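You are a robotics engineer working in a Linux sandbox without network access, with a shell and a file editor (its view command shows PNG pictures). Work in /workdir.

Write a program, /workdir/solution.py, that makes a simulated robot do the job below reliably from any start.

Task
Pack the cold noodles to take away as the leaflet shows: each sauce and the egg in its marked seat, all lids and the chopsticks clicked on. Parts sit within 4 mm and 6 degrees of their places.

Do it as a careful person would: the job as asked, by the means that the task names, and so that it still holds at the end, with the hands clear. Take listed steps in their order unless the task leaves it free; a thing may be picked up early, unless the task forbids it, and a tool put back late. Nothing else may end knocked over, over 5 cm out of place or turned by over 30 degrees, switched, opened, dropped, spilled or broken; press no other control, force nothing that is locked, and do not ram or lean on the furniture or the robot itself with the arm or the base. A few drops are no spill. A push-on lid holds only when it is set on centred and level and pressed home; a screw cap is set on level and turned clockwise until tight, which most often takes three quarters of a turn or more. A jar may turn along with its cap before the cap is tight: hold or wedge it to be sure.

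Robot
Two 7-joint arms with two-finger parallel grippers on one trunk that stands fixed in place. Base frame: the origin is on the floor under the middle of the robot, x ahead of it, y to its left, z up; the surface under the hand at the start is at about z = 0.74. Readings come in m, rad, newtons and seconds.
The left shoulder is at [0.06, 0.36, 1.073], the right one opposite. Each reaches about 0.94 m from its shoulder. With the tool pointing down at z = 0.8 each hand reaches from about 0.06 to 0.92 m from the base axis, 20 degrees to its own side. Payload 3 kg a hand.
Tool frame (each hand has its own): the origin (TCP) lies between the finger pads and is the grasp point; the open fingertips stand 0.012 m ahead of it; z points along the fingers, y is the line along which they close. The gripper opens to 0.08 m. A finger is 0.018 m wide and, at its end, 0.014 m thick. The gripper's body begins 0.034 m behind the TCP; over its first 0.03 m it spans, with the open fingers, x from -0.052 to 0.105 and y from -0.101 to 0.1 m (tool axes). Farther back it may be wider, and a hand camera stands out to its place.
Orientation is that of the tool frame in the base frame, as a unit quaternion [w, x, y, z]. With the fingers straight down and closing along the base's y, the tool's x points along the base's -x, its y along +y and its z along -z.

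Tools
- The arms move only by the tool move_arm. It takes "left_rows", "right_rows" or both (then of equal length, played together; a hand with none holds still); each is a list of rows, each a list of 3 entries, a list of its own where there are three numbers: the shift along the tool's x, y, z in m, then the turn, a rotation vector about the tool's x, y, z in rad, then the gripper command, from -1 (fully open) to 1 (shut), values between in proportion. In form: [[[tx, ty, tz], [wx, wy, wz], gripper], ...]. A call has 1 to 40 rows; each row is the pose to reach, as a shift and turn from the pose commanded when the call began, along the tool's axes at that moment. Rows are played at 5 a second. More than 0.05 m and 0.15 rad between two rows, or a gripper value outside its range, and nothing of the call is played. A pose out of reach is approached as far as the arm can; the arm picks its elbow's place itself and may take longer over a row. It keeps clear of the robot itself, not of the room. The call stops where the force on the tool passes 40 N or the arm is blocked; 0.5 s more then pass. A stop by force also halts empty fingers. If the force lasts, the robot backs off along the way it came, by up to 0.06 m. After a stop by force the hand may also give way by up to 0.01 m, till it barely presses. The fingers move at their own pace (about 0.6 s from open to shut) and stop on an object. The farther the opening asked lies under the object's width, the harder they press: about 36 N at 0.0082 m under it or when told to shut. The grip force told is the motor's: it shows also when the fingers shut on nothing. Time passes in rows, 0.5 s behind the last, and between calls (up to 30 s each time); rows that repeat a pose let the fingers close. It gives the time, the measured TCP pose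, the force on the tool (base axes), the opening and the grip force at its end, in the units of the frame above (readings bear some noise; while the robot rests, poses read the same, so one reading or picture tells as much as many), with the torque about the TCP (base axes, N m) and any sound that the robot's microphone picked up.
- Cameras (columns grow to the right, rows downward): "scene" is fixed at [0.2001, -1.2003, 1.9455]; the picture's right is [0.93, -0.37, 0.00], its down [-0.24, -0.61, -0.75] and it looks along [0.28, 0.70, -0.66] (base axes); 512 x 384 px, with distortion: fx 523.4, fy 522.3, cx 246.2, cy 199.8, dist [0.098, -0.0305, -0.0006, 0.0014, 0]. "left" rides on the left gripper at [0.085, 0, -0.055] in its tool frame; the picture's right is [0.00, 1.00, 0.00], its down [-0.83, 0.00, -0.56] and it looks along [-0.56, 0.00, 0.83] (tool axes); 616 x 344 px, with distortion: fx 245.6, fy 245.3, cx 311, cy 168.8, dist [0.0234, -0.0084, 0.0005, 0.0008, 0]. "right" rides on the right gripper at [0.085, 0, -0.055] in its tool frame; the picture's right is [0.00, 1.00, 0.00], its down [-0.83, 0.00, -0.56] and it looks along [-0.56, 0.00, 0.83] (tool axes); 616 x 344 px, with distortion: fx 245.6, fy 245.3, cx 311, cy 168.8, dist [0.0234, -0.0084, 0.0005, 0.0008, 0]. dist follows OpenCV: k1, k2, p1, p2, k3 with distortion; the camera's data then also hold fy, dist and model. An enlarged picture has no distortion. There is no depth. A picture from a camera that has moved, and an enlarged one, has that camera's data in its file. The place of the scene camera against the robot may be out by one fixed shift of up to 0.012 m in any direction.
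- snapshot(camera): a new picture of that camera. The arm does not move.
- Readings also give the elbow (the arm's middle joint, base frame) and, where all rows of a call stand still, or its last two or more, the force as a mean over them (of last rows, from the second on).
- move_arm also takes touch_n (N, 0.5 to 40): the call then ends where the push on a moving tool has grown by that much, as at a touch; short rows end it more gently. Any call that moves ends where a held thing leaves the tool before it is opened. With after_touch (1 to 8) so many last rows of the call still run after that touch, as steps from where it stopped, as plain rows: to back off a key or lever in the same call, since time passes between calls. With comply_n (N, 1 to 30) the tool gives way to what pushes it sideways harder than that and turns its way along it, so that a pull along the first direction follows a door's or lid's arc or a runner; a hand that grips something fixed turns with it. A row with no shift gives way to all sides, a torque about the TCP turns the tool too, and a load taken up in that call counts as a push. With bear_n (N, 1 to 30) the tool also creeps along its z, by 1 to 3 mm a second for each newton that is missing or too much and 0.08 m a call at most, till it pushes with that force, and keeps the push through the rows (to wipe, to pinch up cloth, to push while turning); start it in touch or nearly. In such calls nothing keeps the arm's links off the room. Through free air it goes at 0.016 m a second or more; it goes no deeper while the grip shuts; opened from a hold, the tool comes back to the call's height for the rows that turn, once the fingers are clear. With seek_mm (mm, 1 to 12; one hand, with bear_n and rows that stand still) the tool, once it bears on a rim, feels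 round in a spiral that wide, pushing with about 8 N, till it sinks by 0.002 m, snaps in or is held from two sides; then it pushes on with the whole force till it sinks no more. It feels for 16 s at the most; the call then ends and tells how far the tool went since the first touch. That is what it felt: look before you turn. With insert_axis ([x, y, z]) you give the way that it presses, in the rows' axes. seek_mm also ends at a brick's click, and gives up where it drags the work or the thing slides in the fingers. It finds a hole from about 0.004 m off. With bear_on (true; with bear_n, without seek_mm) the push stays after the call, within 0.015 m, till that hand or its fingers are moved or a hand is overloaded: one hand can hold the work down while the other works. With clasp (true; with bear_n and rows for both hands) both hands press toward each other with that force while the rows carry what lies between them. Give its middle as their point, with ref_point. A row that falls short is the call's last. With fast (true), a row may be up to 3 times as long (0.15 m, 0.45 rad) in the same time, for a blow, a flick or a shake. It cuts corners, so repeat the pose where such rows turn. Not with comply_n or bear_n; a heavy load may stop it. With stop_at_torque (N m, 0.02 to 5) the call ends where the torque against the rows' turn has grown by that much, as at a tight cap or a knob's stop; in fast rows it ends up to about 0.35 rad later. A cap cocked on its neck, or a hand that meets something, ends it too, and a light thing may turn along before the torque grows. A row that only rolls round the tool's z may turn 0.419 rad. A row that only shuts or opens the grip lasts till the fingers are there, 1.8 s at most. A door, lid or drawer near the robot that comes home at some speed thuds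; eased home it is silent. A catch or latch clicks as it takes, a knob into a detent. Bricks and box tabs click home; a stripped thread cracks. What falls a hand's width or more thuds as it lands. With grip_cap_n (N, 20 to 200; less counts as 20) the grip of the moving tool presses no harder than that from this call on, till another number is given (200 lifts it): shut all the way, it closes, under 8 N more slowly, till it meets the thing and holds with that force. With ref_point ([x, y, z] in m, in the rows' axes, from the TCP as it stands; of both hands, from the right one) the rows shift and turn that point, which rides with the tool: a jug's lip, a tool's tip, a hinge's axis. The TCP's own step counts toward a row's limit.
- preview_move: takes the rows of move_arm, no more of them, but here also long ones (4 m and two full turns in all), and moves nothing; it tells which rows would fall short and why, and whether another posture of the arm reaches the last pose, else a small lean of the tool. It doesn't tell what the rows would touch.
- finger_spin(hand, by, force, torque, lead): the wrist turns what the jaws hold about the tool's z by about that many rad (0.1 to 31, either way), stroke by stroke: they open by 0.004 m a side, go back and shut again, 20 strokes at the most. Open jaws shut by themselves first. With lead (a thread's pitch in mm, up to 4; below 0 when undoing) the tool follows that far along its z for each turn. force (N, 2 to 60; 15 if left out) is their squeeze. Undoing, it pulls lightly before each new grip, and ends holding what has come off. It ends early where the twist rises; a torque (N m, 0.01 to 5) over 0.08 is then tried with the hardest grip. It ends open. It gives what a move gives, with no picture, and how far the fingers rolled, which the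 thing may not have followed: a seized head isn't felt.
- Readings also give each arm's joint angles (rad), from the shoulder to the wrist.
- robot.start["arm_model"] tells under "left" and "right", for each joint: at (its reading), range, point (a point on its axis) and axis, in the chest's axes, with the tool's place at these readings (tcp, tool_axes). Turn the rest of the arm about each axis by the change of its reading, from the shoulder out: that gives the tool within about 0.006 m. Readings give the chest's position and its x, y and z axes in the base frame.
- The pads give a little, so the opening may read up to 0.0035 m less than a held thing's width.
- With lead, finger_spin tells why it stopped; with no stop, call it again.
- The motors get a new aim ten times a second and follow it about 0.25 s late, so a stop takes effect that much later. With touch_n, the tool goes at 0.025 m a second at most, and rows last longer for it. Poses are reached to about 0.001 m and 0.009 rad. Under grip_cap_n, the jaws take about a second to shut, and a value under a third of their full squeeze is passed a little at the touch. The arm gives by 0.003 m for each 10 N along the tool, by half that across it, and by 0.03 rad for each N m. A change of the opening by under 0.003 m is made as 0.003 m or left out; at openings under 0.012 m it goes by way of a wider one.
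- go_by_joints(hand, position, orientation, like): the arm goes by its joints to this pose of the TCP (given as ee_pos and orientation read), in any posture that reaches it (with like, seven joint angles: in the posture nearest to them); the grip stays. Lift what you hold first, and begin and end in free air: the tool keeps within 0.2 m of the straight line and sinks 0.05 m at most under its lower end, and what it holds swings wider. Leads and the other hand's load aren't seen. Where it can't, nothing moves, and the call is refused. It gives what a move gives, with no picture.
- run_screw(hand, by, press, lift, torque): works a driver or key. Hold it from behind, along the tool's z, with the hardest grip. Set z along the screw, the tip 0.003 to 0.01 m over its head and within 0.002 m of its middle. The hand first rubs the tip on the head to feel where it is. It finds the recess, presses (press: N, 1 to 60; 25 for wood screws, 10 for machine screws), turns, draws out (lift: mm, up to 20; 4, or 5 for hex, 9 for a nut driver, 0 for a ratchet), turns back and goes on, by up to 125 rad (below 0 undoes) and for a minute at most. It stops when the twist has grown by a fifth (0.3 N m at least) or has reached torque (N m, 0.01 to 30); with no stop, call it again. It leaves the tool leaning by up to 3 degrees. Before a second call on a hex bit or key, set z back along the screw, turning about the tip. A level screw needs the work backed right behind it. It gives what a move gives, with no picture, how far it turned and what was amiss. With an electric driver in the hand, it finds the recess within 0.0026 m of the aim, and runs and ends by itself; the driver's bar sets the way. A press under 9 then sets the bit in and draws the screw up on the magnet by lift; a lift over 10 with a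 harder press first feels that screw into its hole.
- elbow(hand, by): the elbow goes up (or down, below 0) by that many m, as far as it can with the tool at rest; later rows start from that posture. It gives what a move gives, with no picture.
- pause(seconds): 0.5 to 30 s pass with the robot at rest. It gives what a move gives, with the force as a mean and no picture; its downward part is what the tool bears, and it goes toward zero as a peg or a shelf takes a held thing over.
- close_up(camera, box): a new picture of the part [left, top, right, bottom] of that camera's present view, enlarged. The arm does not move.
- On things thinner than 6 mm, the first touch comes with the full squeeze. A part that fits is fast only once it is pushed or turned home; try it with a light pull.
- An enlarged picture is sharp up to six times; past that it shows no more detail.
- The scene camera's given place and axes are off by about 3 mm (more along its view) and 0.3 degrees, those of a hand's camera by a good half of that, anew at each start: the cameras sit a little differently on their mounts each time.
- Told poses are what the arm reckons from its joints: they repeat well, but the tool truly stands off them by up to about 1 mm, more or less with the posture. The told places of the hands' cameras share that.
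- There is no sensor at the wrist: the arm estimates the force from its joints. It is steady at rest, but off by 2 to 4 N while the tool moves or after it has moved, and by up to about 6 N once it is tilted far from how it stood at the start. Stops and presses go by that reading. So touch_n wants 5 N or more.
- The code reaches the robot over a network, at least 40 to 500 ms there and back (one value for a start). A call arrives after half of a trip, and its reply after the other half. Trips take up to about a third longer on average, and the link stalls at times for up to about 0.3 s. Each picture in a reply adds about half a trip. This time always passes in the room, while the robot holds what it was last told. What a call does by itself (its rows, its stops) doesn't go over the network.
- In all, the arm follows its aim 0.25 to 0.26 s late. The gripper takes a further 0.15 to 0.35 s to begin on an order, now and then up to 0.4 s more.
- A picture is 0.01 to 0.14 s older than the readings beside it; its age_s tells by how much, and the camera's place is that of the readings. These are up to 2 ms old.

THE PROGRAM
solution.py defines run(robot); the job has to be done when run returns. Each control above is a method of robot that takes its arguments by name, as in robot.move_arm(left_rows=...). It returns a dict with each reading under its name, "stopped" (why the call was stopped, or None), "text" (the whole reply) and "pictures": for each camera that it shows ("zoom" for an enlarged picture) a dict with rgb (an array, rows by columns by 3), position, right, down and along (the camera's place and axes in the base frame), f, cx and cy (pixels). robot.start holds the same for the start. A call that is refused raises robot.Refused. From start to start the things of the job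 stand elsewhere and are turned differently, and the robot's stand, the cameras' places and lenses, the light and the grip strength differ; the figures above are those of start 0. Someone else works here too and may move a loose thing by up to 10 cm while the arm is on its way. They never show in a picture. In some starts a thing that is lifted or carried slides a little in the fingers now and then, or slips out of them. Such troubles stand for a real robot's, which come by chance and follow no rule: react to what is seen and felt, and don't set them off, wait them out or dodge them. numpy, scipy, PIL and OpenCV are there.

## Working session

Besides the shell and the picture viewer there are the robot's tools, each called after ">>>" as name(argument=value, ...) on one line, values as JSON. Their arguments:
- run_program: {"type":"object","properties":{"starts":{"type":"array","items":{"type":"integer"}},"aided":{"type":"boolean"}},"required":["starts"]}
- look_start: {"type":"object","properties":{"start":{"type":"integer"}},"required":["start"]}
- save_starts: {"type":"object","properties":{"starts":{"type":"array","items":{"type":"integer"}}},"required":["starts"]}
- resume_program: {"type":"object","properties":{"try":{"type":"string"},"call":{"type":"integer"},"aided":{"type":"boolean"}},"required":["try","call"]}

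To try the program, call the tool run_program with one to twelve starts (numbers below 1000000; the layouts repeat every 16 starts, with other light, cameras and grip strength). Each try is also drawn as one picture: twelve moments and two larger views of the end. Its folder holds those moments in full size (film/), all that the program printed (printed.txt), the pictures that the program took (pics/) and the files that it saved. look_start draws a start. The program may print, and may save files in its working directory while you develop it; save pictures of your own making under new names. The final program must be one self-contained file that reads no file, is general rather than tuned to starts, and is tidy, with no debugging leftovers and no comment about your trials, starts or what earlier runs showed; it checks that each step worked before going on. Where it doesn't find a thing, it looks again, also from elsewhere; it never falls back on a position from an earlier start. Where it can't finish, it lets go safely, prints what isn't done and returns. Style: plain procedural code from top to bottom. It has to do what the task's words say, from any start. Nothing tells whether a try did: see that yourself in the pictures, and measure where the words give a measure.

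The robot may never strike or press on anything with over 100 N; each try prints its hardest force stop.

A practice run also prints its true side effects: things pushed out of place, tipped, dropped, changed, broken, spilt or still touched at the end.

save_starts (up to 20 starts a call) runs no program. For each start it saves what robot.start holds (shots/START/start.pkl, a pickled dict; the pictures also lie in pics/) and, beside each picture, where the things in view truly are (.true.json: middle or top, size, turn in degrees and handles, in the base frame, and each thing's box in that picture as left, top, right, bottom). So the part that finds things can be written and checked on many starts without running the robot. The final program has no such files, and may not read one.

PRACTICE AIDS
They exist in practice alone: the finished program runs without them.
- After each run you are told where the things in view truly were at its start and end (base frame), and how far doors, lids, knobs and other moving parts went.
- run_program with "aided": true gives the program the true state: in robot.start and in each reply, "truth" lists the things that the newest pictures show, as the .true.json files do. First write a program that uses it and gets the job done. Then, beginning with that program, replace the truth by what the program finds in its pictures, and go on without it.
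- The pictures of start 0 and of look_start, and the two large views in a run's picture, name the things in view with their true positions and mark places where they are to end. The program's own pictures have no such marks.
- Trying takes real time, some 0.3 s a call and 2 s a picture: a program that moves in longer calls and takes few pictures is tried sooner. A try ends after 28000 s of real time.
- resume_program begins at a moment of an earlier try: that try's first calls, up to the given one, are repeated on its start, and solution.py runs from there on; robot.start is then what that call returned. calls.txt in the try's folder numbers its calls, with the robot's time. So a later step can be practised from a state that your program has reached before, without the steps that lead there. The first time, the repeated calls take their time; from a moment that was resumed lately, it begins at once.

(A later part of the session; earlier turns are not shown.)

```bash
cd /workdir; ls; ls src old; cat src/head.py; cat src/see.py
```

```text
base.py
data.py
e1.py
e2.py
e3.py
e4.py
e5.py
e6.py
e7.py
e8.py
explore1.py
f1.py
m1.py
m2.py
m3.py
meas.py
mont.py
old
pics
runs
shots
solution.py
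src
start0
t1.py
t2.py
t3.py
t_phys.py
t_plan.py
v
old:
head.py
motion.py
plan.py
see.py

src:
find.py
head.py
motion.py
plan.py
see.py
"""Packs the cold noodles as the leaflet shows: insert, sauce cups, their lids, egg, dome, chopsticks.

Every part is found by its outline in the hand cameras. Before a part is set down, it and its place
are measured in one picture. Lids and chopsticks count as on only once they were heard to snap.
"""
import cv2
import numpy as np
from scipy.spatial.transform import Rotation

TABLE = 0.74
UP = np.array([0.0, 0.0, 1.0])
SHOULDER = {'left': np.array([0.06, 0.36, 1.073]), 'right': np.array([0.06, -0.36, 1.073])}
OWN_SIDE = {'left': 1, 'right': -1}
OTHER = {'left': 'right', 'right': 'left'}

# The parts in the leaflet's order, each with the thing that takes it.
STEPS = {'insert': 'bowl', 'chilli': 'insert', 'vinegar': 'insert', 'sesame': 'insert',
         'chilli lid': 'chilli', 'vinegar lid': 'vinegar', 'sesame lid': 'sesame',
         'egg': 'insert', 'dome': 'bowl', 'chopsticks': 'dome'}
SAUCES = ('chilli', 'vinegar', 'sesame')
SEAT_ANGLE = {'vinegar': 45, 'chilli': 135, 'sesame': 225, 'egg': 315}
SEAT_CIRCLE = 0.042     # from the insert's middle to a seat's
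CLIP_OFFSET = 0.0152    # from the dome's middle to a clip's
DOME_ROOF = 0.058
EGG_WAIST = 0.0235      # from the egg's foot to where it is widest

# Radius and height of each kind of thing; the long ones are a row of such cylinders.
SIZE = {'bowl': (0.076, 0.062), 'insert': (0.072, 0.016), 'cup': (0.0235, 0.030), 'lid': (0.0262, 0.009),
        'egg': (0.021, 0.054), 'dome': (0.080, 0.070), 'chopsticks': (0.012, 0.010),
        'stand': (0.030, 0.015), 'rest': (0.026, 0.012)}
HALF_LENGTH = {'chopsticks': 0.085, 'rest': 0.05}
# How high over the table a part's foot is once it is set in its place.
PLACE_HEIGHT = {'insert': 0.052, 'cup': 0.056, 'lid': 0.0815, 'egg': 0.056, 'dome': 0.057, 'chopsticks': 0.124}
# Finger openings: to come down round a part, to hold it, and to let it go.
OPENINGS = {'insert': (0.058, 0.038, 0.054), 'cup': (0.064, 0.040, 0.052), 'lid': (0.068, 0.046, 0.057),
            'egg': (0.058, 0.037, 0.048), 'dome': (0.052, 0.023, 0.045), 'chopsticks': (0.038, 0.012, 0.030)}
# The kinds whose turn matters, with the turn after which their outline repeats.
PERIOD = {'insert': 90, 'dome': 180, 'chopsticks': 180}

state = {}    # the robot, its last readings and what each hand was last told
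world = {}    # name -> pose: the middle of the foot (3), the tilt as a level rotation vector (2), the yaw; in degrees
packed = []   # the parts that are in their places


class Trouble(Exception):
    """The job cannot be finished."""


# ---------------------------------------------------------------- geometry

def kind_of(name):
    return 'cup' if name in SAUCES else name.split()[-1]


def heading(angle):
    return np.array([np.cos(np.radians(angle)), np.sin(np.radians(angle)), 0.0])


def wrap(angle, period=360):
    return (angle + period / 2) % period - period / 2


def at_height(p, z):
    return np.array([p[0], p[1], z])


def apart(a, b):
    return np.hypot(a[0] - b[0], a[1] - b[1])


def level(foot, yaw=0):
    return np.array([*foot, 0, 0, yaw])


def tilted(pose):
    return Rotation.from_rotvec([*pose[3:5], 0], degrees=True)


def turned(pose):
    return tilted(pose) * Rotation.from_euler('z', pose[5], degrees=True)


def frame(yaw, lean):
    """The tool's axes. It leans about the line along which the fingers close; a positive lean raises the camera."""
    return Rotation.from_euler('ZY', [yaw, 180 + lean], degrees=True).as_matrix()


def ride(pose, before, after):
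    """The pose of a thing that rides with a tool from one (place, axes) to another."""
    change = after[1] @ before[1].T
    turn = Rotation.from_matrix(change) * turned(pose)
    axis = turn.apply(UP)
    tilt = np.cross(UP, axis) / (np.hypot(*axis[:2]) + 1e-12) * np.degrees(np.arccos(np.clip(axis[2], -1, 1)))
    x, y, _ = (Rotation.from_rotvec(-tilt, degrees=True) * turn).apply([1, 0, 0])
    return np.array([*(after[0] + change @ (pose[:3] - before[0])), *tilt[:2], np.degrees(np.arctan2(y, x))])


def cylinders(name):
    """A known thing as upright cylinders: rows of x, y, radius, top."""
    pose, kind = world[name], kind_of(name)
    radius, height = SIZE[kind]
    if kind == 'egg':
        middles = pose[:3] + tilted(pose).apply([radius * UP, (height - radius) * UP])
        return [(x, y, radius, z + radius) for x, y, z in middles]
    along = np.linspace(-1, 1, 9) * HALF_LENGTH[kind] if kind in HALF_LENGTH else [0]
    return [(x, y, radius, z) for x, y, z in pose[:3] + turned(pose).apply([(x, 0, height) for x in along])]


def obstacles(*skip):
    return np.array([row for name in world if name not in skip for row in cylinders(name)]).reshape(-1, 4)


def place_of(name):
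    """The pose in which a part is to be set down."""
    kind, base, yaw = kind_of(name), world[STEPS[name]], world[name][5]
    foot = at_height(base, TABLE + PLACE_HEIGHT[kind])
    if name in SEAT_ANGLE:
        foot += SEAT_CIRCLE * heading(base[5] + SEAT_ANGLE[name])
    if kind in ('dome', 'chopsticks'):
        yaw += wrap(world['insert' if kind == 'dome' else 'dome'][5] - yaw, 180)
    return level(foot, yaw)


# ---------------------------------------------------------------- outlines in pictures
# An outline is a thing's sharp edges as rows of: point (3); the way the edge runs, anticlockwise as seen (3);
# whether the inside is brighter (1), darker (-1) or either (0); and whether the edge shows on the side
# toward the camera (1), on the far side (-1) or on both (0).

def circle(radius, height, sign, side=0, middle=(0, 0, 0)):
    angles = np.linspace(0, 360, int(24 + 900 * radius), endpoint=False)
    return np.array([(*(middle + radius * heading(a) + height * UP), *heading(a + 90), sign, side) for a in angles])


def edges(corners, sign, side=0):
    rows = []
    for a, b in zip(np.array(corners[:-1]), np.array(corners[1:])):
        length = np.linalg.norm(b - a)
        for t in np.linspace(0.0015, length - 0.0015, int(5 + 250 * length)):
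            rows.append((*(a + t * (b - a) / length), *((b - a) / length), sign, side))
    return np.array(rows)


def block(length, width, bottom, top, sign, aside=0):
    corners = np.array([(1, -1), (1, 1), (-1, 1), (-1, -1), (1, -1)]) * [length / 2, width / 2] + [0, aside]
    return np.vstack([edges([(*corner, z) for corner in corners], sign, side) for z, side in ((bottom, 1), (top, -1))])


PAD_BORDER = [[(0.009, 0.0498, 0.0094), (0.009, 0.0492, -0.005)], [(0.0075, 0.0487, -0.005), (-0.0083, 0.0485, -0.005)]]
OUTLINES = {
    'bowl': np.vstack([circle(0.076, 0.062, 1), circle(0.073, 0.062, -1)]),
    'insert': np.vstack([circle(0.072, 0.004, 1)]
                        + [circle(radius, 0.016, sign, 0, SEAT_CIRCLE * heading(angle))
                           for angle in SEAT_ANGLE.values() for radius, sign in ((0.025, 1), (0.022, -1))]),
    'cup': np.vstack([circle(0.0213, 0.0235, 0, -1), circle(0.0216, 0.029, 0, 1), circle(0.0236, 0.0295, 1),
                      circle(0.019, 0, 1, 1)]),
    'sauce': circle(0.0216, 0.024, 0),
    'lid': np.vstack([circle(0.0243, 0.0062, 1), circle(0.0263, 0.0073, 1, -1), circle(0.0264, 0, 1, 1)]),
    'disc': circle(0.0255, 0.007, 1),
    'dome': np.vstack([circle(0.072, 0.0565, 1), circle(0.080, 0.006, 1), circle(0.0738, 0.006, -1)]
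                      + [block(0.0318, 0.0076, 0.069, 0.070, 1, side * CLIP_OFFSET) for side in (-1, 1)]),
    'chopsticks': block(0.19, 0.0197, 0.001, 0.009, 0),
    'pads': np.vstack([edges([(x, side * y, z) for x, y, z in line[::-side]], -1)
                       for side in (-1, 1) for line in PAD_BORDER]),
}


def egg_rim(eye):
    """The egg's outline from a point in its own frame: a blunt and a pointed half of an ellipsoid."""
    rows = []
    angles = np.radians(np.arange(0, 360, 7))[:, None]
    for half, side in ((EGG_WAIST, -1), (0.0295, 1)):
        radii = np.array([0.0202, 0.0202, half])
        sight = (eye - EGG_WAIST * UP) / radii
        first = np.cross(sight, [1.0, 0.1, 0.01])
        first, second = (v / np.linalg.norm(v) for v in (first, np.cross(sight, first)))
        spread = np.sqrt(max(0.0, 1 - 1 / (sight @ sight)))
        units = sight / (sight @ sight) + spread * (np.cos(angles) * first + np.sin(angles) * second)
        courses = np.cos(angles) * second - np.sin(angles) * first
        rim = np.c_[units * radii + EGG_WAIST * UP, courses * radii / half, np.zeros((len(angles), 2))]
        rows.append(rim[units[:, 2] * side > 0])
    return np.vstack(rows)


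def outline_seen(view, shape, pose):
    eye = turned(pose).inv().apply(view['position'] - pose[:3])
    if shape == 'egg':
        return egg_rim(eye)
    rows = OUTLINES[shape]
    return rows[(np.cross(rows[:, 3:6], UP) * (eye - rows[:, :3])).sum(axis=1) * rows[:, 7] >= 0]


def project(view, points):
    """The pixels at which a picture shows points."""
    d = points - view['position']
    depth = np.maximum(d @ view['along'], 0.005)
    x, y = d @ view['right'] / depth, d @ view['down'] / depth
    k1, k2, p1, p2, k3 = view['dist']
    r2 = np.minimum(x * x + y * y, 2.5)
    scale = 1 + r2 * (k1 + r2 * (k2 + r2 * k3))
    return np.stack([view['f'] * (x * scale + 2 * p1 * x * y + p2 * (r2 + 2 * x * x)) + view['cx'],
                     view['fy'] * (y * scale + 2 * p2 * x * y + p1 * (r2 + 2 * y * y)) + view['cy']], axis=-1)


def sample(image, pixels):
    return cv2.remap(image, pixels.astype(np.float32), None, cv2.INTER_LINEAR)


def hide(view, points):
    """Takes what the points' hull covers out of the free part of a view."""
    hull = cv2.convexHull(np.clip(project(view, points), -2000, 2000).round().astype(np.int32))
    cv2.fillConvexPoly(view['free'], hull, 0)
    cv2.polylines(view['free'], [hull], True, 0, 5)


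def prepared(picture):
    """A picture with its smoothed image, its grain, its usual colour and the mask of its free part."""
    image = cv2.GaussianBlur(picture['rgb'].astype(np.float32), (0, 0), 0.8)
    free = np.zeros(image.shape[:2], np.float32)
    free[3:-3, 3:-3] = 1
    grain = max(0.5, float(np.median(np.linalg.norm(np.diff(image, axis=1), axis=2))))
    return {'dist': (0,) * 5, 'fy': picture['f'], **picture, 'image': image, 'free': free, 'grain': grain,
            'usual': np.median(image[:len(image) * 2 // 3], axis=(0, 1))}


def fit(view, shape, pose, slack, windows=(6, 4, 3, 2, 1.5)):
    """Moves an outline onto the picture's edges, held near the given pose by its six slacks.
    Returns the share of the outline that then lies on an edge, and the pose."""
    start, pose, slack = np.array(pose, float), np.array(pose, float), np.array(slack, float)
    for window in windows:
        outline = outline_seen(view, shape, pose)
        points = pose[:3] + turned(pose).apply(outline[:, :3])
        pixels = project(view, points)
        normals = (project(view, points + 1e-4 * turned(pose).apply(outline[:, 3:6])) - pixels)[:, ::-1] * [-1, 1]
        normals /= np.linalg.norm(normals, axis=1)[:, None] + 1e-12
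        seen = sample(view['free'], pixels[:, None])[:, 0] > 0.99

        steps = np.arange(-window - 1, window + 1.1, 0.5)
        profile = sample(view['image'], pixels[:, None] + steps[:, None] * normals[:, None])
        fall = profile[:, :-2] - profile[:, 2:]
        signed = outline[:, 6:7] * (fall @ [0.3, 0.6, 0.75])
        strength = np.where(outline[:, 6:7] == 0, np.linalg.norm(fall, axis=2), signed) / view['grain']
        before, here, after = strength[:, :-2], strength[:, 1:-1], strength[:, 2:]
        merit = np.sqrt(np.maximum(here, 0)) * np.exp(-0.5 * (steps[2:-2] / window) ** 2)
        merit *= (here >= before) & (here > after) & (here > 2.5)
        best = np.arange(len(points)), merit.argmax(axis=1)
        before, here, after = before[best], here[best], after[best]
        offset = steps[2:-2][best[1]] + 0.25 * (after - before) / np.maximum(2 * here - before - after, 1e-6)
        trust = seen * (merit[best] > 0) * np.clip(here / 8, 0, 1)

        nudged = [project(view, near[:3] + turned(near).apply(outline[:, :3])) for near in pose + np.diag(slack) / 100]
        slopes = 100 * ((np.array(nudged) - pixels) * normals).sum(axis=2).T
        drift = (pose - start) / np.maximum(slack, 1e-9)
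        step = np.zeros(6)
        for spread in (window / 2, window / 3, window / 4):
            weight = 0.3 * trust / (1 + ((offset - slopes @ step) / spread) ** 2) ** 2
            step = np.linalg.solve(slopes.T @ (weight[:, None] * slopes) + np.eye(6),
                                   slopes.T @ (weight * offset) - drift)
        pose += step * slack
    on_edge = (trust > 0.4) & (np.abs(offset - slopes @ step) < 0.8)
    return on_edge.sum() / max(seen.sum(), 0.4 * len(seen)), pose


def from_above(view, middle, half, cell):
    """The picture and its free part, drawn on a level grid of 2 * half + 1 cells round a point."""
    xs, ys = (middle[k] + cell * np.arange(-half[k], half[k] + 1) for k in (0, 1))
    pixels = project(view, np.stack(np.meshgrid(xs, ys, [middle[2]], indexing='ij'), axis=-1)[:, :, 0])
    return sample(view['image'], pixels), cv2.erode(sample(view['free'], pixels), np.ones((3, 3)))


def peaks(score, count, radius):
    score, found = score.copy(), []
    for _ in range(count):
        i, j = np.unravel_index(score.argmax(), score.shape)
        found.append((i, j))
        cv2.circle(score, (int(j), int(i)), int(radius), -9, -1)
    return found


def search(view, shape, middle, span, yaws, count=1):
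    """Slides a level outline over the view, up to span (x, y) from the middle. Returns the best poses."""
    cell = np.clip((view['position'][2] - middle[2]) / 200, 0.0008, 0.002)
    border = int(np.hypot(*OUTLINES[shape][:, :2].T).max() / cell) + 2
    half = (np.array(span) / cell).astype(int)
    outlines = [outline_seen(view, shape, level(middle, yaw))[::2] for yaw in yaws]
    score, seen = np.zeros((2, len(yaws), *(2 * half + 1)), np.float32)
    for height in np.unique(OUTLINES[shape][:, 2]):
        plan, shown = from_above(view, middle + height * UP, half + border, cell)
        gx, gy = (cv2.Sobel(plan, cv2.CV_32F, *order) / (8 * view['grain']) for order in ((0, 1), (1, 0)))
        xx, xy, yy = (cv2.GaussianBlur(g.sum(axis=2), (0, 0), 0.7) for g in (gx * gx, gx * gy, gy * gy))
        cosine, sine = shown * (xx - yy) / (xx + yy + 6), shown * 2 * xy / (xx + yy + 6)
        for k, yaw in enumerate(yaws):
            for row in outlines[k][outlines[k][:, 2] == height]:
                i, j = border + np.round((row[0] * heading(yaw) + row[1] * heading(yaw + 90))[:2] / cell).astype(int)
                part = np.s_[i:i + score.shape[1], j:j + score.shape[2]]
                twice = 2 * (np.radians(yaw) + np.arctan2(row[4], row[3]))
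                score[k] -= np.float32(np.cos(twice)) * cosine[part] + np.float32(np.sin(twice)) * sine[part]
                seen[k] += shown[part]
    score /= np.maximum(seen, 0.6 * len(outlines[0]))
    return [level(middle + cell * np.array([i - half[0], j - half[1], 0]), yaws[score[:, i, j].argmax()])
            for i, j in peaks(score.max(axis=0), count, 0.015 / cell)]
```

```bash
cd /workdir; cat src/find.py; cat src/motion.py; cat src/plan.py
```

```text
# ---------------------------------------------------------------- finding the parts
# A tint is a colour against the table's: how much redder, bluer and brighter it is.

TINTS = {'table': (0, 0, 0), 'chilli': (0.85, 0.2, -0.2), 'vinegar': (-0.12, 0.35, -0.27), 'sesame': (-0.04, -0.05, 0.22),
         'egg': (0.17, -0.08, -0.05), 'pale': (-0.22, 0.4, 0.17)}
SEAT_TINTS = {'chilli': (0.4, 0.34, -0.05), 'vinegar': (-0.18, 0.4, -0.18), 'sesame': (-0.08, 0, 0.12),
              'egg': (-0.25, 0.42, 0.22)}
WORK_AREA = np.array([0.765, 0, TABLE]), (0.225, 0.45)


def tint(view, rgb):
    logs = np.log((rgb + 3) / (view['usual'] + 3))
    return logs @ np.array([[1, 0, 0], [-1, -1, 0.4], [0, 1, 0]], np.float32)


def tint_at(view, middle, radius):
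    """The tint of a level patch; not a number where it is hidden."""
    pixels = project(view, np.array([[middle + radius * k * heading(a) for a in range(0, 360, 30)] for k in (0.5, 1)]))
    shown = sample(view['free'], pixels) > 0.99
    return tint(view, np.median(sample(view['image'], pixels)[shown], axis=0)) if shown.mean() > 0.4 else np.nan


def has_its_colour(view, name, pose):
    height, radius = {'cup': (0.024, 0.015), 'lid': (0.007, 0.018), 'egg': (0.028, 0.012), 'dome': (0.056, 0.05),
                      'chopsticks': (0.01, 0.008), 'insert': (0.004, 0.012), 'bowl': (0.062, 0.0745)}[kind_of(name)]
    seen = tint_at(view, pose[:3] + tilted(pose).apply(height * UP), radius)
    nearest = min(TINTS, key=lambda colour: np.linalg.norm(seen - np.array(TINTS[colour])))
    return nearest == (name if name in TINTS else 'pale')


def by_seat_colours(view, pose):
    """The insert's pose, turned so that the coloured seats lie where they are seen; None where they don't show."""
    def mismatch(turn):
        return sum(np.linalg.norm(tint_at(view, pose[:3] + 0.004 * UP + SEAT_CIRCLE * heading(pose[5] + turn + angle),
                                          0.011) - np.array(SEAT_TINTS[seat])) for seat, angle in SEAT_ANGLE.items())
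    best, second = sorted((0, 90, 180, 270), key=mismatch)[:2]
    return level(pose[:3], pose[5] + best) if mismatch(best) < 0.7 * mismatch(second) else None


def egg_fit(view, waist, standing_height):
    """The best fit of an egg that stands or lies in the line of sight to a point."""
    def on_sight(z):
        return waist + (view['position'] - waist) * (z - waist[2]) / (view['position'][2] - waist[2])
    share, pose = fit(view, 'egg', level(on_sight(standing_height + 0.026) - 0.026 * UP),
                      (0.004, 0.004, 0.002, 0, 0, 0), (9, 6, 4, 2, 1.5))
    fits = [(share + 0.1, pose)]
    for yaw in range(0, 360, 30):
        pose = np.array([0, 0, 0, *(102 * heading(yaw + 90)[:2]), yaw])
        pose[:3] = on_sight(TABLE + 0.0195) - tilted(pose).apply(0.026 * UP)
        fits.append(fit(view, 'egg', pose, (0.004, 0.004, 0.001, 5, 5, 0), (9, 6, 4, 2, 1.5)))
    return max(fits, key=lambda result: result[0])


def candidates(view, name):
    """Fits at the most likely places of the whole work area, as (share, pose)."""
    kind, (middle, span) = kind_of(name), WORK_AREA
    if kind == 'egg':
        cell, waist = 0.002, middle + 0.028 * UP
        half = (np.array(span) / cell).astype(int)
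        plan, shown = from_above(view, waist, half, cell)
        likeness = shown * np.exp(-np.linalg.norm(tint(view, plan) - np.float32(TINTS['egg']), axis=2) / 0.1)
        return [egg_fit(view, waist + cell * np.array([i - half[0], j - half[1], 0]), TABLE + 0.004)
                for i, j in peaks(cv2.GaussianBlur(likeness, (0, 0), 0.009 / cell), 3, 0.03 / cell)]
    shape = {'cup': 'sauce', 'lid': 'disc'}.get(kind, kind)
    yaws = np.arange(0, PERIOD[kind], 4 if kind == 'chopsticks' else 6) if kind in PERIOD else [0]
    rise = 0.008 * (kind == 'chopsticks')
    return [fit(view, shape, pose, (0.004, 0.004, rise, 0, 0, 3 * (kind in PERIOD)))
            for pose in search(view, shape, middle + rise * UP, span, yaws, 4 if shape == kind else 20)]


def find(view, name):
    """Where a thing is on the table, or None."""
    others = obstacles(name, *(packed if name == 'bowl' else ['stand', 'rest'] if name in ('egg', 'chopsticks') else []))
    for share, pose in sorted(candidates(view, name), key=lambda result: -result[0]):
        taken = (np.hypot(*(others[:, :2] - pose[:2]).T) < others[:, 2]).any()
        if share > (0.3 if name == 'dome' else 0.5) and not taken and (name == 'bowl' or has_its_colour(view, name, pose)):
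            return by_seat_colours(view, pose) if name == 'insert' else pose
    return None


def locate(view, name, span=0.012):
    """The pose of a thing near the place where it is thought to be, or None."""
    kind, guess = kind_of(name), world[name]
    if kind == 'egg':
        share, pose = egg_fit(view, guess[:3] + tilted(guess).apply(0.026 * UP), max(guess[2], TABLE + 0.002))
        return pose if share > 0.5 else None
    shape = 'sauce' if kind == 'cup' and name in packed else kind
    yaws = guess[5] + (np.arange(-4, 5, 2) if kind in PERIOD else np.zeros(1))
    tilt = 2 * (kind == 'chopsticks')
    pose = search(view, shape, guess[:3], (span, span), yaws)[0]
    share, pose = fit(view, shape, pose, (0.003, 0.003, 0.002, tilt, tilt, 2 * (kind in PERIOD)))
    state['share'] = share
    return pose if share > 0.3 else None


def in_fingers(view, hand, name):
    """The pose of a held part, which may have slid down or swung about the line between the pads."""
    kind, arm, p = kind_of(name), state[hand], tool_pose(hand)[0]
    fits = [(0.25, world[name])]
    for drop in (0, 0.003, 0.006, 0.009):
        for swing in (0, -7, 7, -14, 14):
            guess = ride(world[name], (p, frame(arm['yaw'], arm['lean'])),
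                         (p - drop * UP, frame(arm['yaw'], arm['lean'] + swing)))
            tilt = 2 if swing or kind in PERIOD else 0.3
            share, pose = fit(view, kind, guess, (0.002, 0.002, 0.002, tilt, tilt, 2 * (kind in PERIOD)))
            fits.append((share - 0.1 * (swing != 0) - 15 * np.linalg.norm(pose[:3] - world[name][:3]), pose))
    state['share'] = max(fits, key=lambda result: result[0])[0]
    return max(fits, key=lambda result: result[0])[1]


def hide_fingers(view, p, axes, opening):
    for side in (-1, 1):
        for half_width, corners in ((0.01, ((-0.001, 0.013), (0.015, 0.013), (-0.001, -0.012), (0.018, -0.008))),
                                    (0.011, ((0.002, -0.008), (0.018, -0.008), (0.034, -0.03), (0.034, -0.045),
                                             (0.002, -0.045)))):
            points = [(x, side * (opening / 2 + y), z) for x in (-half_width, half_width) for y, z in corners]
            hide(view, p + np.array(points) @ axes.T)


def hide_part(view, name):
    height = SIZE[kind_of(name)][1]
    hide(view, np.array([(x, y, z) + radius * heading(a) for x, y, radius, top in cylinders(name)
                         for z in (top - height, top) for a in range(0, 360, 20)]))


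def camera_mount(picture, p, axes):
    """Where a hand's camera sits in the tool frame, from the border of the wide open finger pads."""
    view = prepared(picture)
    view['position'] = axes.T @ (picture['position'] - p)
    for way in ('right', 'down', 'along'):
        view[way] = axes.T @ picture[way]
    share, pose = max((fit(view, 'pads', level(0.004 * (np.array(corner) - 1)), (0.003, 0.003, 0.003, 0, 0, 0),
                           (8, 6, 4, 2, 1.5)) for corner in np.ndindex(3, 3, 3)), key=lambda result: result[0])
    return view['position'] - pose[:3] * (share > 0.6)
# ---------------------------------------------------------------- moving the arms
# A hand's attitude is (yaw, lean) in degrees: yaw about the vertical, and lean about the line
# along which the fingers close, positive where it raises the hand's camera.

def frame(yaw, lean):
    return Rotation.from_euler('ZY', [yaw, 180 + lean], degrees=True).as_matrix()


def heading(angle):
    return np.array([np.cos(np.radians(angle)), np.sin(np.radians(angle)), 0.0])


def wrap(angle, period=360):
    return (angle + period / 2) % period - period / 2


def at_height(p, z):
    return np.array([p[0], p[1], z])


def tool_pose(hand):
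    w, x, y, z = state['reading'][hand + '_orientation']
    return np.array(state['reading'][hand + '_ee_pos']), Rotation.from_quat([x, y, z, w]).as_matrix()


def reach_left(hand, p, yaw, lean):
    """What the arm has to spare at a pose: stretch (m), wrist roll and wrist bend (degrees)."""
    axes = frame(yaw, lean)
    out = at_height(p - SHOULDER[hand], 0)
    out /= np.linalg.norm(out)
    front = out
    for _ in range(3):
        span = p - 0.207 * axes[:, 2] - 0.088 * front - SHOULDER[hand]
        length = np.linalg.norm(span)
        elbow = np.arccos(min(1.0, (length ** 2 + 0.3928 ** 2 - 0.3266 ** 2) / (2 * length * 0.3928)))
        pitch = np.arcsin(span[2] / length) - elbow - 0.211
        forearm = np.cos(pitch) * at_height(span, 0) / np.linalg.norm(span[:2]) + np.sin(pitch) * UP
        front = forearm - (forearm @ axes[:, 2]) * axes[:, 2]
        bend = np.degrees(np.arcsin(min(1.0, np.linalg.norm(front))))
        front /= np.linalg.norm(front)
    plain = yaw - np.degrees(np.arctan2(out[1], out[0]))
    extra = wrap(np.degrees(np.arctan2(-front @ axes[:, 1], -front @ axes[:, 0])) - plain)
    roll = OWN_SIDE[hand] * (plain + extra)
    return 0.7194 - length, min(122 - roll, 214 + roll), bend if abs(extra) < 70 else 0.0


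def play(hand, poses, **options):
    """Sends one call: poses are (place, axes) in the base frame. Returns the reply."""
    arm = state[hand]
    p, axes = arm['aim']
    grip = float(np.clip(1 - arm['opening'] / 0.04, -1, 1))
    rows = [[(axes.T @ (q - p)).tolist(), Rotation.from_matrix(axes.T @ turn).as_rotvec().tolist(), grip]
            for q, turn in poses]
    reply = state['reading'] = state['robot'].move_arm(**{hand + '_rows': rows}, **options)
    state['clicks'] += 'snap' in reply['text'] or 'click' in reply['text']
    arm['aim'] = tool_pose(hand) if reply['stopped'] or 'out of reach' in reply['text'] else poses[-1]
    return reply


def move(hand, p, yaw=None, lean=None, opening=None, speed=0.2, pull_in=False, **options):
    """Straight, eased move. With pull_in, the way bends toward the shoulder to stay in reach."""
    arm = state[hand]
    start = arm['aim'][0]
    was = np.array([arm['yaw'], arm['lean']])
    goal = np.array([arm['yaw'] if yaw is None else yaw, arm['lean'] if lean is None else lean])
    if opening is not None:
        arm['opening'] = opening
    count = int(np.ceil(max(np.linalg.norm(p - start) / speed * 5 + 1, np.linalg.norm(goal - was) / 5.6 + 1)))
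    ramp = np.minimum(np.minimum(np.arange(count) + 1, count - np.arange(count)), 2)
    poses = []
    for t in np.cumsum(ramp) / ramp.sum():
        q, attitude = start + t * (p - start), was + t * (goal - was)
        if pull_in and t < 1:
            inward = at_height(SHOULDER[hand] - q, 0)
            lack = min(0.015, 0.2 * t, 0.2 * (1 - t)) - reach_left(hand, q, *attitude)[0]
            q = q + max(0.0, lack) * inward / np.linalg.norm(inward)
        poses.append((q, frame(*attitude)))
    arm['yaw'], arm['lean'] = goal
    for first in range(0, count, 25):
        reply = play(hand, poses[first:first + 25], **options)
        if reply['stopped']:
            break
    return reply


def set_fingers(hand, opening, **options):
    state[hand]['opening'] = opening
    reply = play(hand, [state[hand]['aim']] * 4, **options)
    return reply[hand + '_grip_width'], reply[hand + '_finger_force']


def travel(hand, p, yaw, lean, opening=None, speed=0.2, height=0.95):
    """Up to a safe height, across, and down."""
    here = state[hand]['aim'][0]
    if here[2] < height - 0.003:
        move(hand, at_height(here, height), speed=speed, pull_in=True)
    reply = move(hand, at_height(p, max(p[2], height)), yaw, lean, opening, speed, pull_in=True)
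    if p[2] < height and not reply['stopped']:
        reply = move(hand, p, speed=speed)
    return reply


def park(hand):
    spot = np.array([0.5, 0.47 * OWN_SIDE[hand], 1.02])
    if np.linalg.norm(tool_pose(hand)[0] - spot) > 0.02:
        travel(hand, spot, state[hand]['yaw'], 0)

# ---------------------------------------------------------------- choosing a grasp

def hand_points(opening):
    """Points on the outside of the hand, in the tool frame."""
    points = [(x, side * (opening / 2 + y), z) for side in (-1, 1) for x in (-0.0085, 0, 0.0085)
              for y, z in ((0, 0.012), (0.014, 0.012), (0, 0), (0.014, 0), (0.016, -0.008), (0.021, -0.015),
                           (0.026, -0.022))]
    points += [(side * x, y, z) for side in (-1, 1) for y in np.linspace(-0.102, 0.102, 13)
               for x, z in ((0.02, -0.034), (0.025, -0.045), (0.028, -0.1))]
    points += [(x, y, z) for y in (-0.014, 0.014)
               for x, z in ((-0.054, -0.04), (-0.054, -0.08), (0.097, -0.046), (0.074, -0.059), (0.113, -0.068))]
    points += [(*(0.055 * heading(a)[:2]), -0.105) for a in range(0, 360, 45)]
    return np.array(points)


def obstacles(skip):
    """The known things as upright cylinders: rows of x, y, radius, top."""
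    rows = []
    for name, (foot, yaw) in world.items():
        if name not in skip:
            radius, height = SIZE[kind_of(name)]
            for along in np.linspace(-0.085, 0.085, 9) if name == 'pack' else [0]:
                rows.append((*(foot + along * heading(yaw))[:2], radius, foot[2] + height))
    return np.array(rows)


def pose_cost(hand, p, yaw, lean, points, things):
    """Grows as the arm nears its limits or the hand nears other things; infinite where the pose won't do."""
    if not -270 < OWN_SIDE[hand] * yaw < 150:
        return np.inf
    stretch, roll, bend = reach_left(hand, p, yaw, lean)
    if stretch < 0.002 or roll < 4 or bend < 12:
        return np.inf
    q = p + points @ frame(yaw, lean).T
    beside = np.hypot(q[:, None, 0] - things[:, 0], q[:, None, 1] - things[:, 1]) - things[:, 2]
    gaps = np.maximum(beside, q[:, None, 2] - things[:, 3]).min(axis=0)
    if gaps.min() < 0.001:
        return np.inf
    near = np.maximum(0, 1 - np.array([stretch / 0.025, roll / 25, bend / 25]))
    return ((near ** 2).sum() + 2 * (np.maximum(0, 1 - gaps / 0.012) ** 2).sum()
            + 0.05 * np.maximum(0, 1 - gaps / 0.03).sum() + 0.0005 * abs(OWN_SIDE[hand] * yaw + 140))


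def tip_drop(lean):
    """How far the fingers' lowest edge lies under the TCP."""
    return 0.012 * np.cos(np.radians(lean)) + 0.007 * np.sin(np.radians(lean))


def grips(kind):
    """The hand's yaws against a part that are worth trying; None where any yaw will do."""
    return {'insert': (45, 135, 225, 315), 'dome': (90, 270), 'pack': (0, 180)}.get(kind, (None,))


def grip_point(kind, foot, yaw, lean):
    """Where the TCP is when it holds a part whose foot is there."""
    if kind == 'egg':
        return foot + 0.023 * UP - 0.005 * frame(yaw, lean)[:, 2]
    back, tips = {'insert': (0.0025, 0.0065), 'cup': (0, 0.015), 'lid': (0, 0.0015),
                  'dome': (CLIP_OFFSET, DOME_ROOF + 0.002), 'pack': (0.032, 0.0015)}[kind]
    return foot + back * heading(yaw) + (tips + tip_drop(lean)) * UP


def best_yaw(hand, kind, place, grip, lean, opening, things):
    """(cost, yaw) of the best way to hold a part at a place."""
    yaws = np.arange(-270, 270, 4) if grip is None else place[1] + grip + np.array([-720, -360, 0, 360])
    points = hand_points(opening)
    return min((pose_cost(hand, grip_point(kind, place[0], yaw, lean), yaw, lean, points, things), yaw)
               for yaw in yaws)


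def choose_grasp(name, goal, under=(), hands=('right', 'left')):
    """The best hand, lean and yaws that both take a part up and set it at the goal, or None."""
    kind = kind_of(name)
    wide, _, loose = OPENINGS[kind]
    around_part = obstacles([name, *under] if world[name][0][2] > TABLE + 0.03 else [name])
    around_goal = obstacles([name, *under])
    if world[name][0][2] > TABLE + 0.03:
        wide = loose + 0.003
    best = None
    for hand in hands:
        for lean in range(5, 50, 5):
            for grip in grips(kind):
                cost, put_yaw = best_yaw(hand, kind, goal, grip, lean, loose, around_goal)
                if cost < np.inf:
                    more, take_yaw = best_yaw(hand, kind, world[name], grip, lean, wide, around_part)
                    cost += more + ((lean - 20) / 35) ** 2
                if cost < (best['cost'] if best else np.inf):
                    best = dict(cost=cost, hand=hand, lean=lean, take_yaw=take_yaw, put_yaw=put_yaw, wide=wide)
    return best


def choose_press(spot, yaws, opening, skip):
    """The best (hand, yaw, lean, TCP) to press straight down on a spot with the fingertips."""
    things, points = obstacles(skip), hand_points(opening)
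    options = []
    for hand in ('right', 'left'):
        for lean in range(0, 45, 5):
            for yaw in yaws:
                slope = np.radians(lean)
                p = spot + tip_drop(lean) * UP + (0.012 * np.sin(slope) - 0.007 * np.cos(slope)) * heading(yaw)
                cost = pose_cost(hand, p - 0.003 * UP, yaw, lean, points, things) + (lean / 40) ** 2
                options.append((cost + 0.3 * (hand != state['busy']) + 0.002 * abs(yaw - state[hand]['yaw']),
                                hand, yaw, lean, p))
    best = min(options, key=lambda option: option[0])
    if best[0] == np.inf:
        raise Trouble('no hand reaches the spot to press')
    return best[1:]
```

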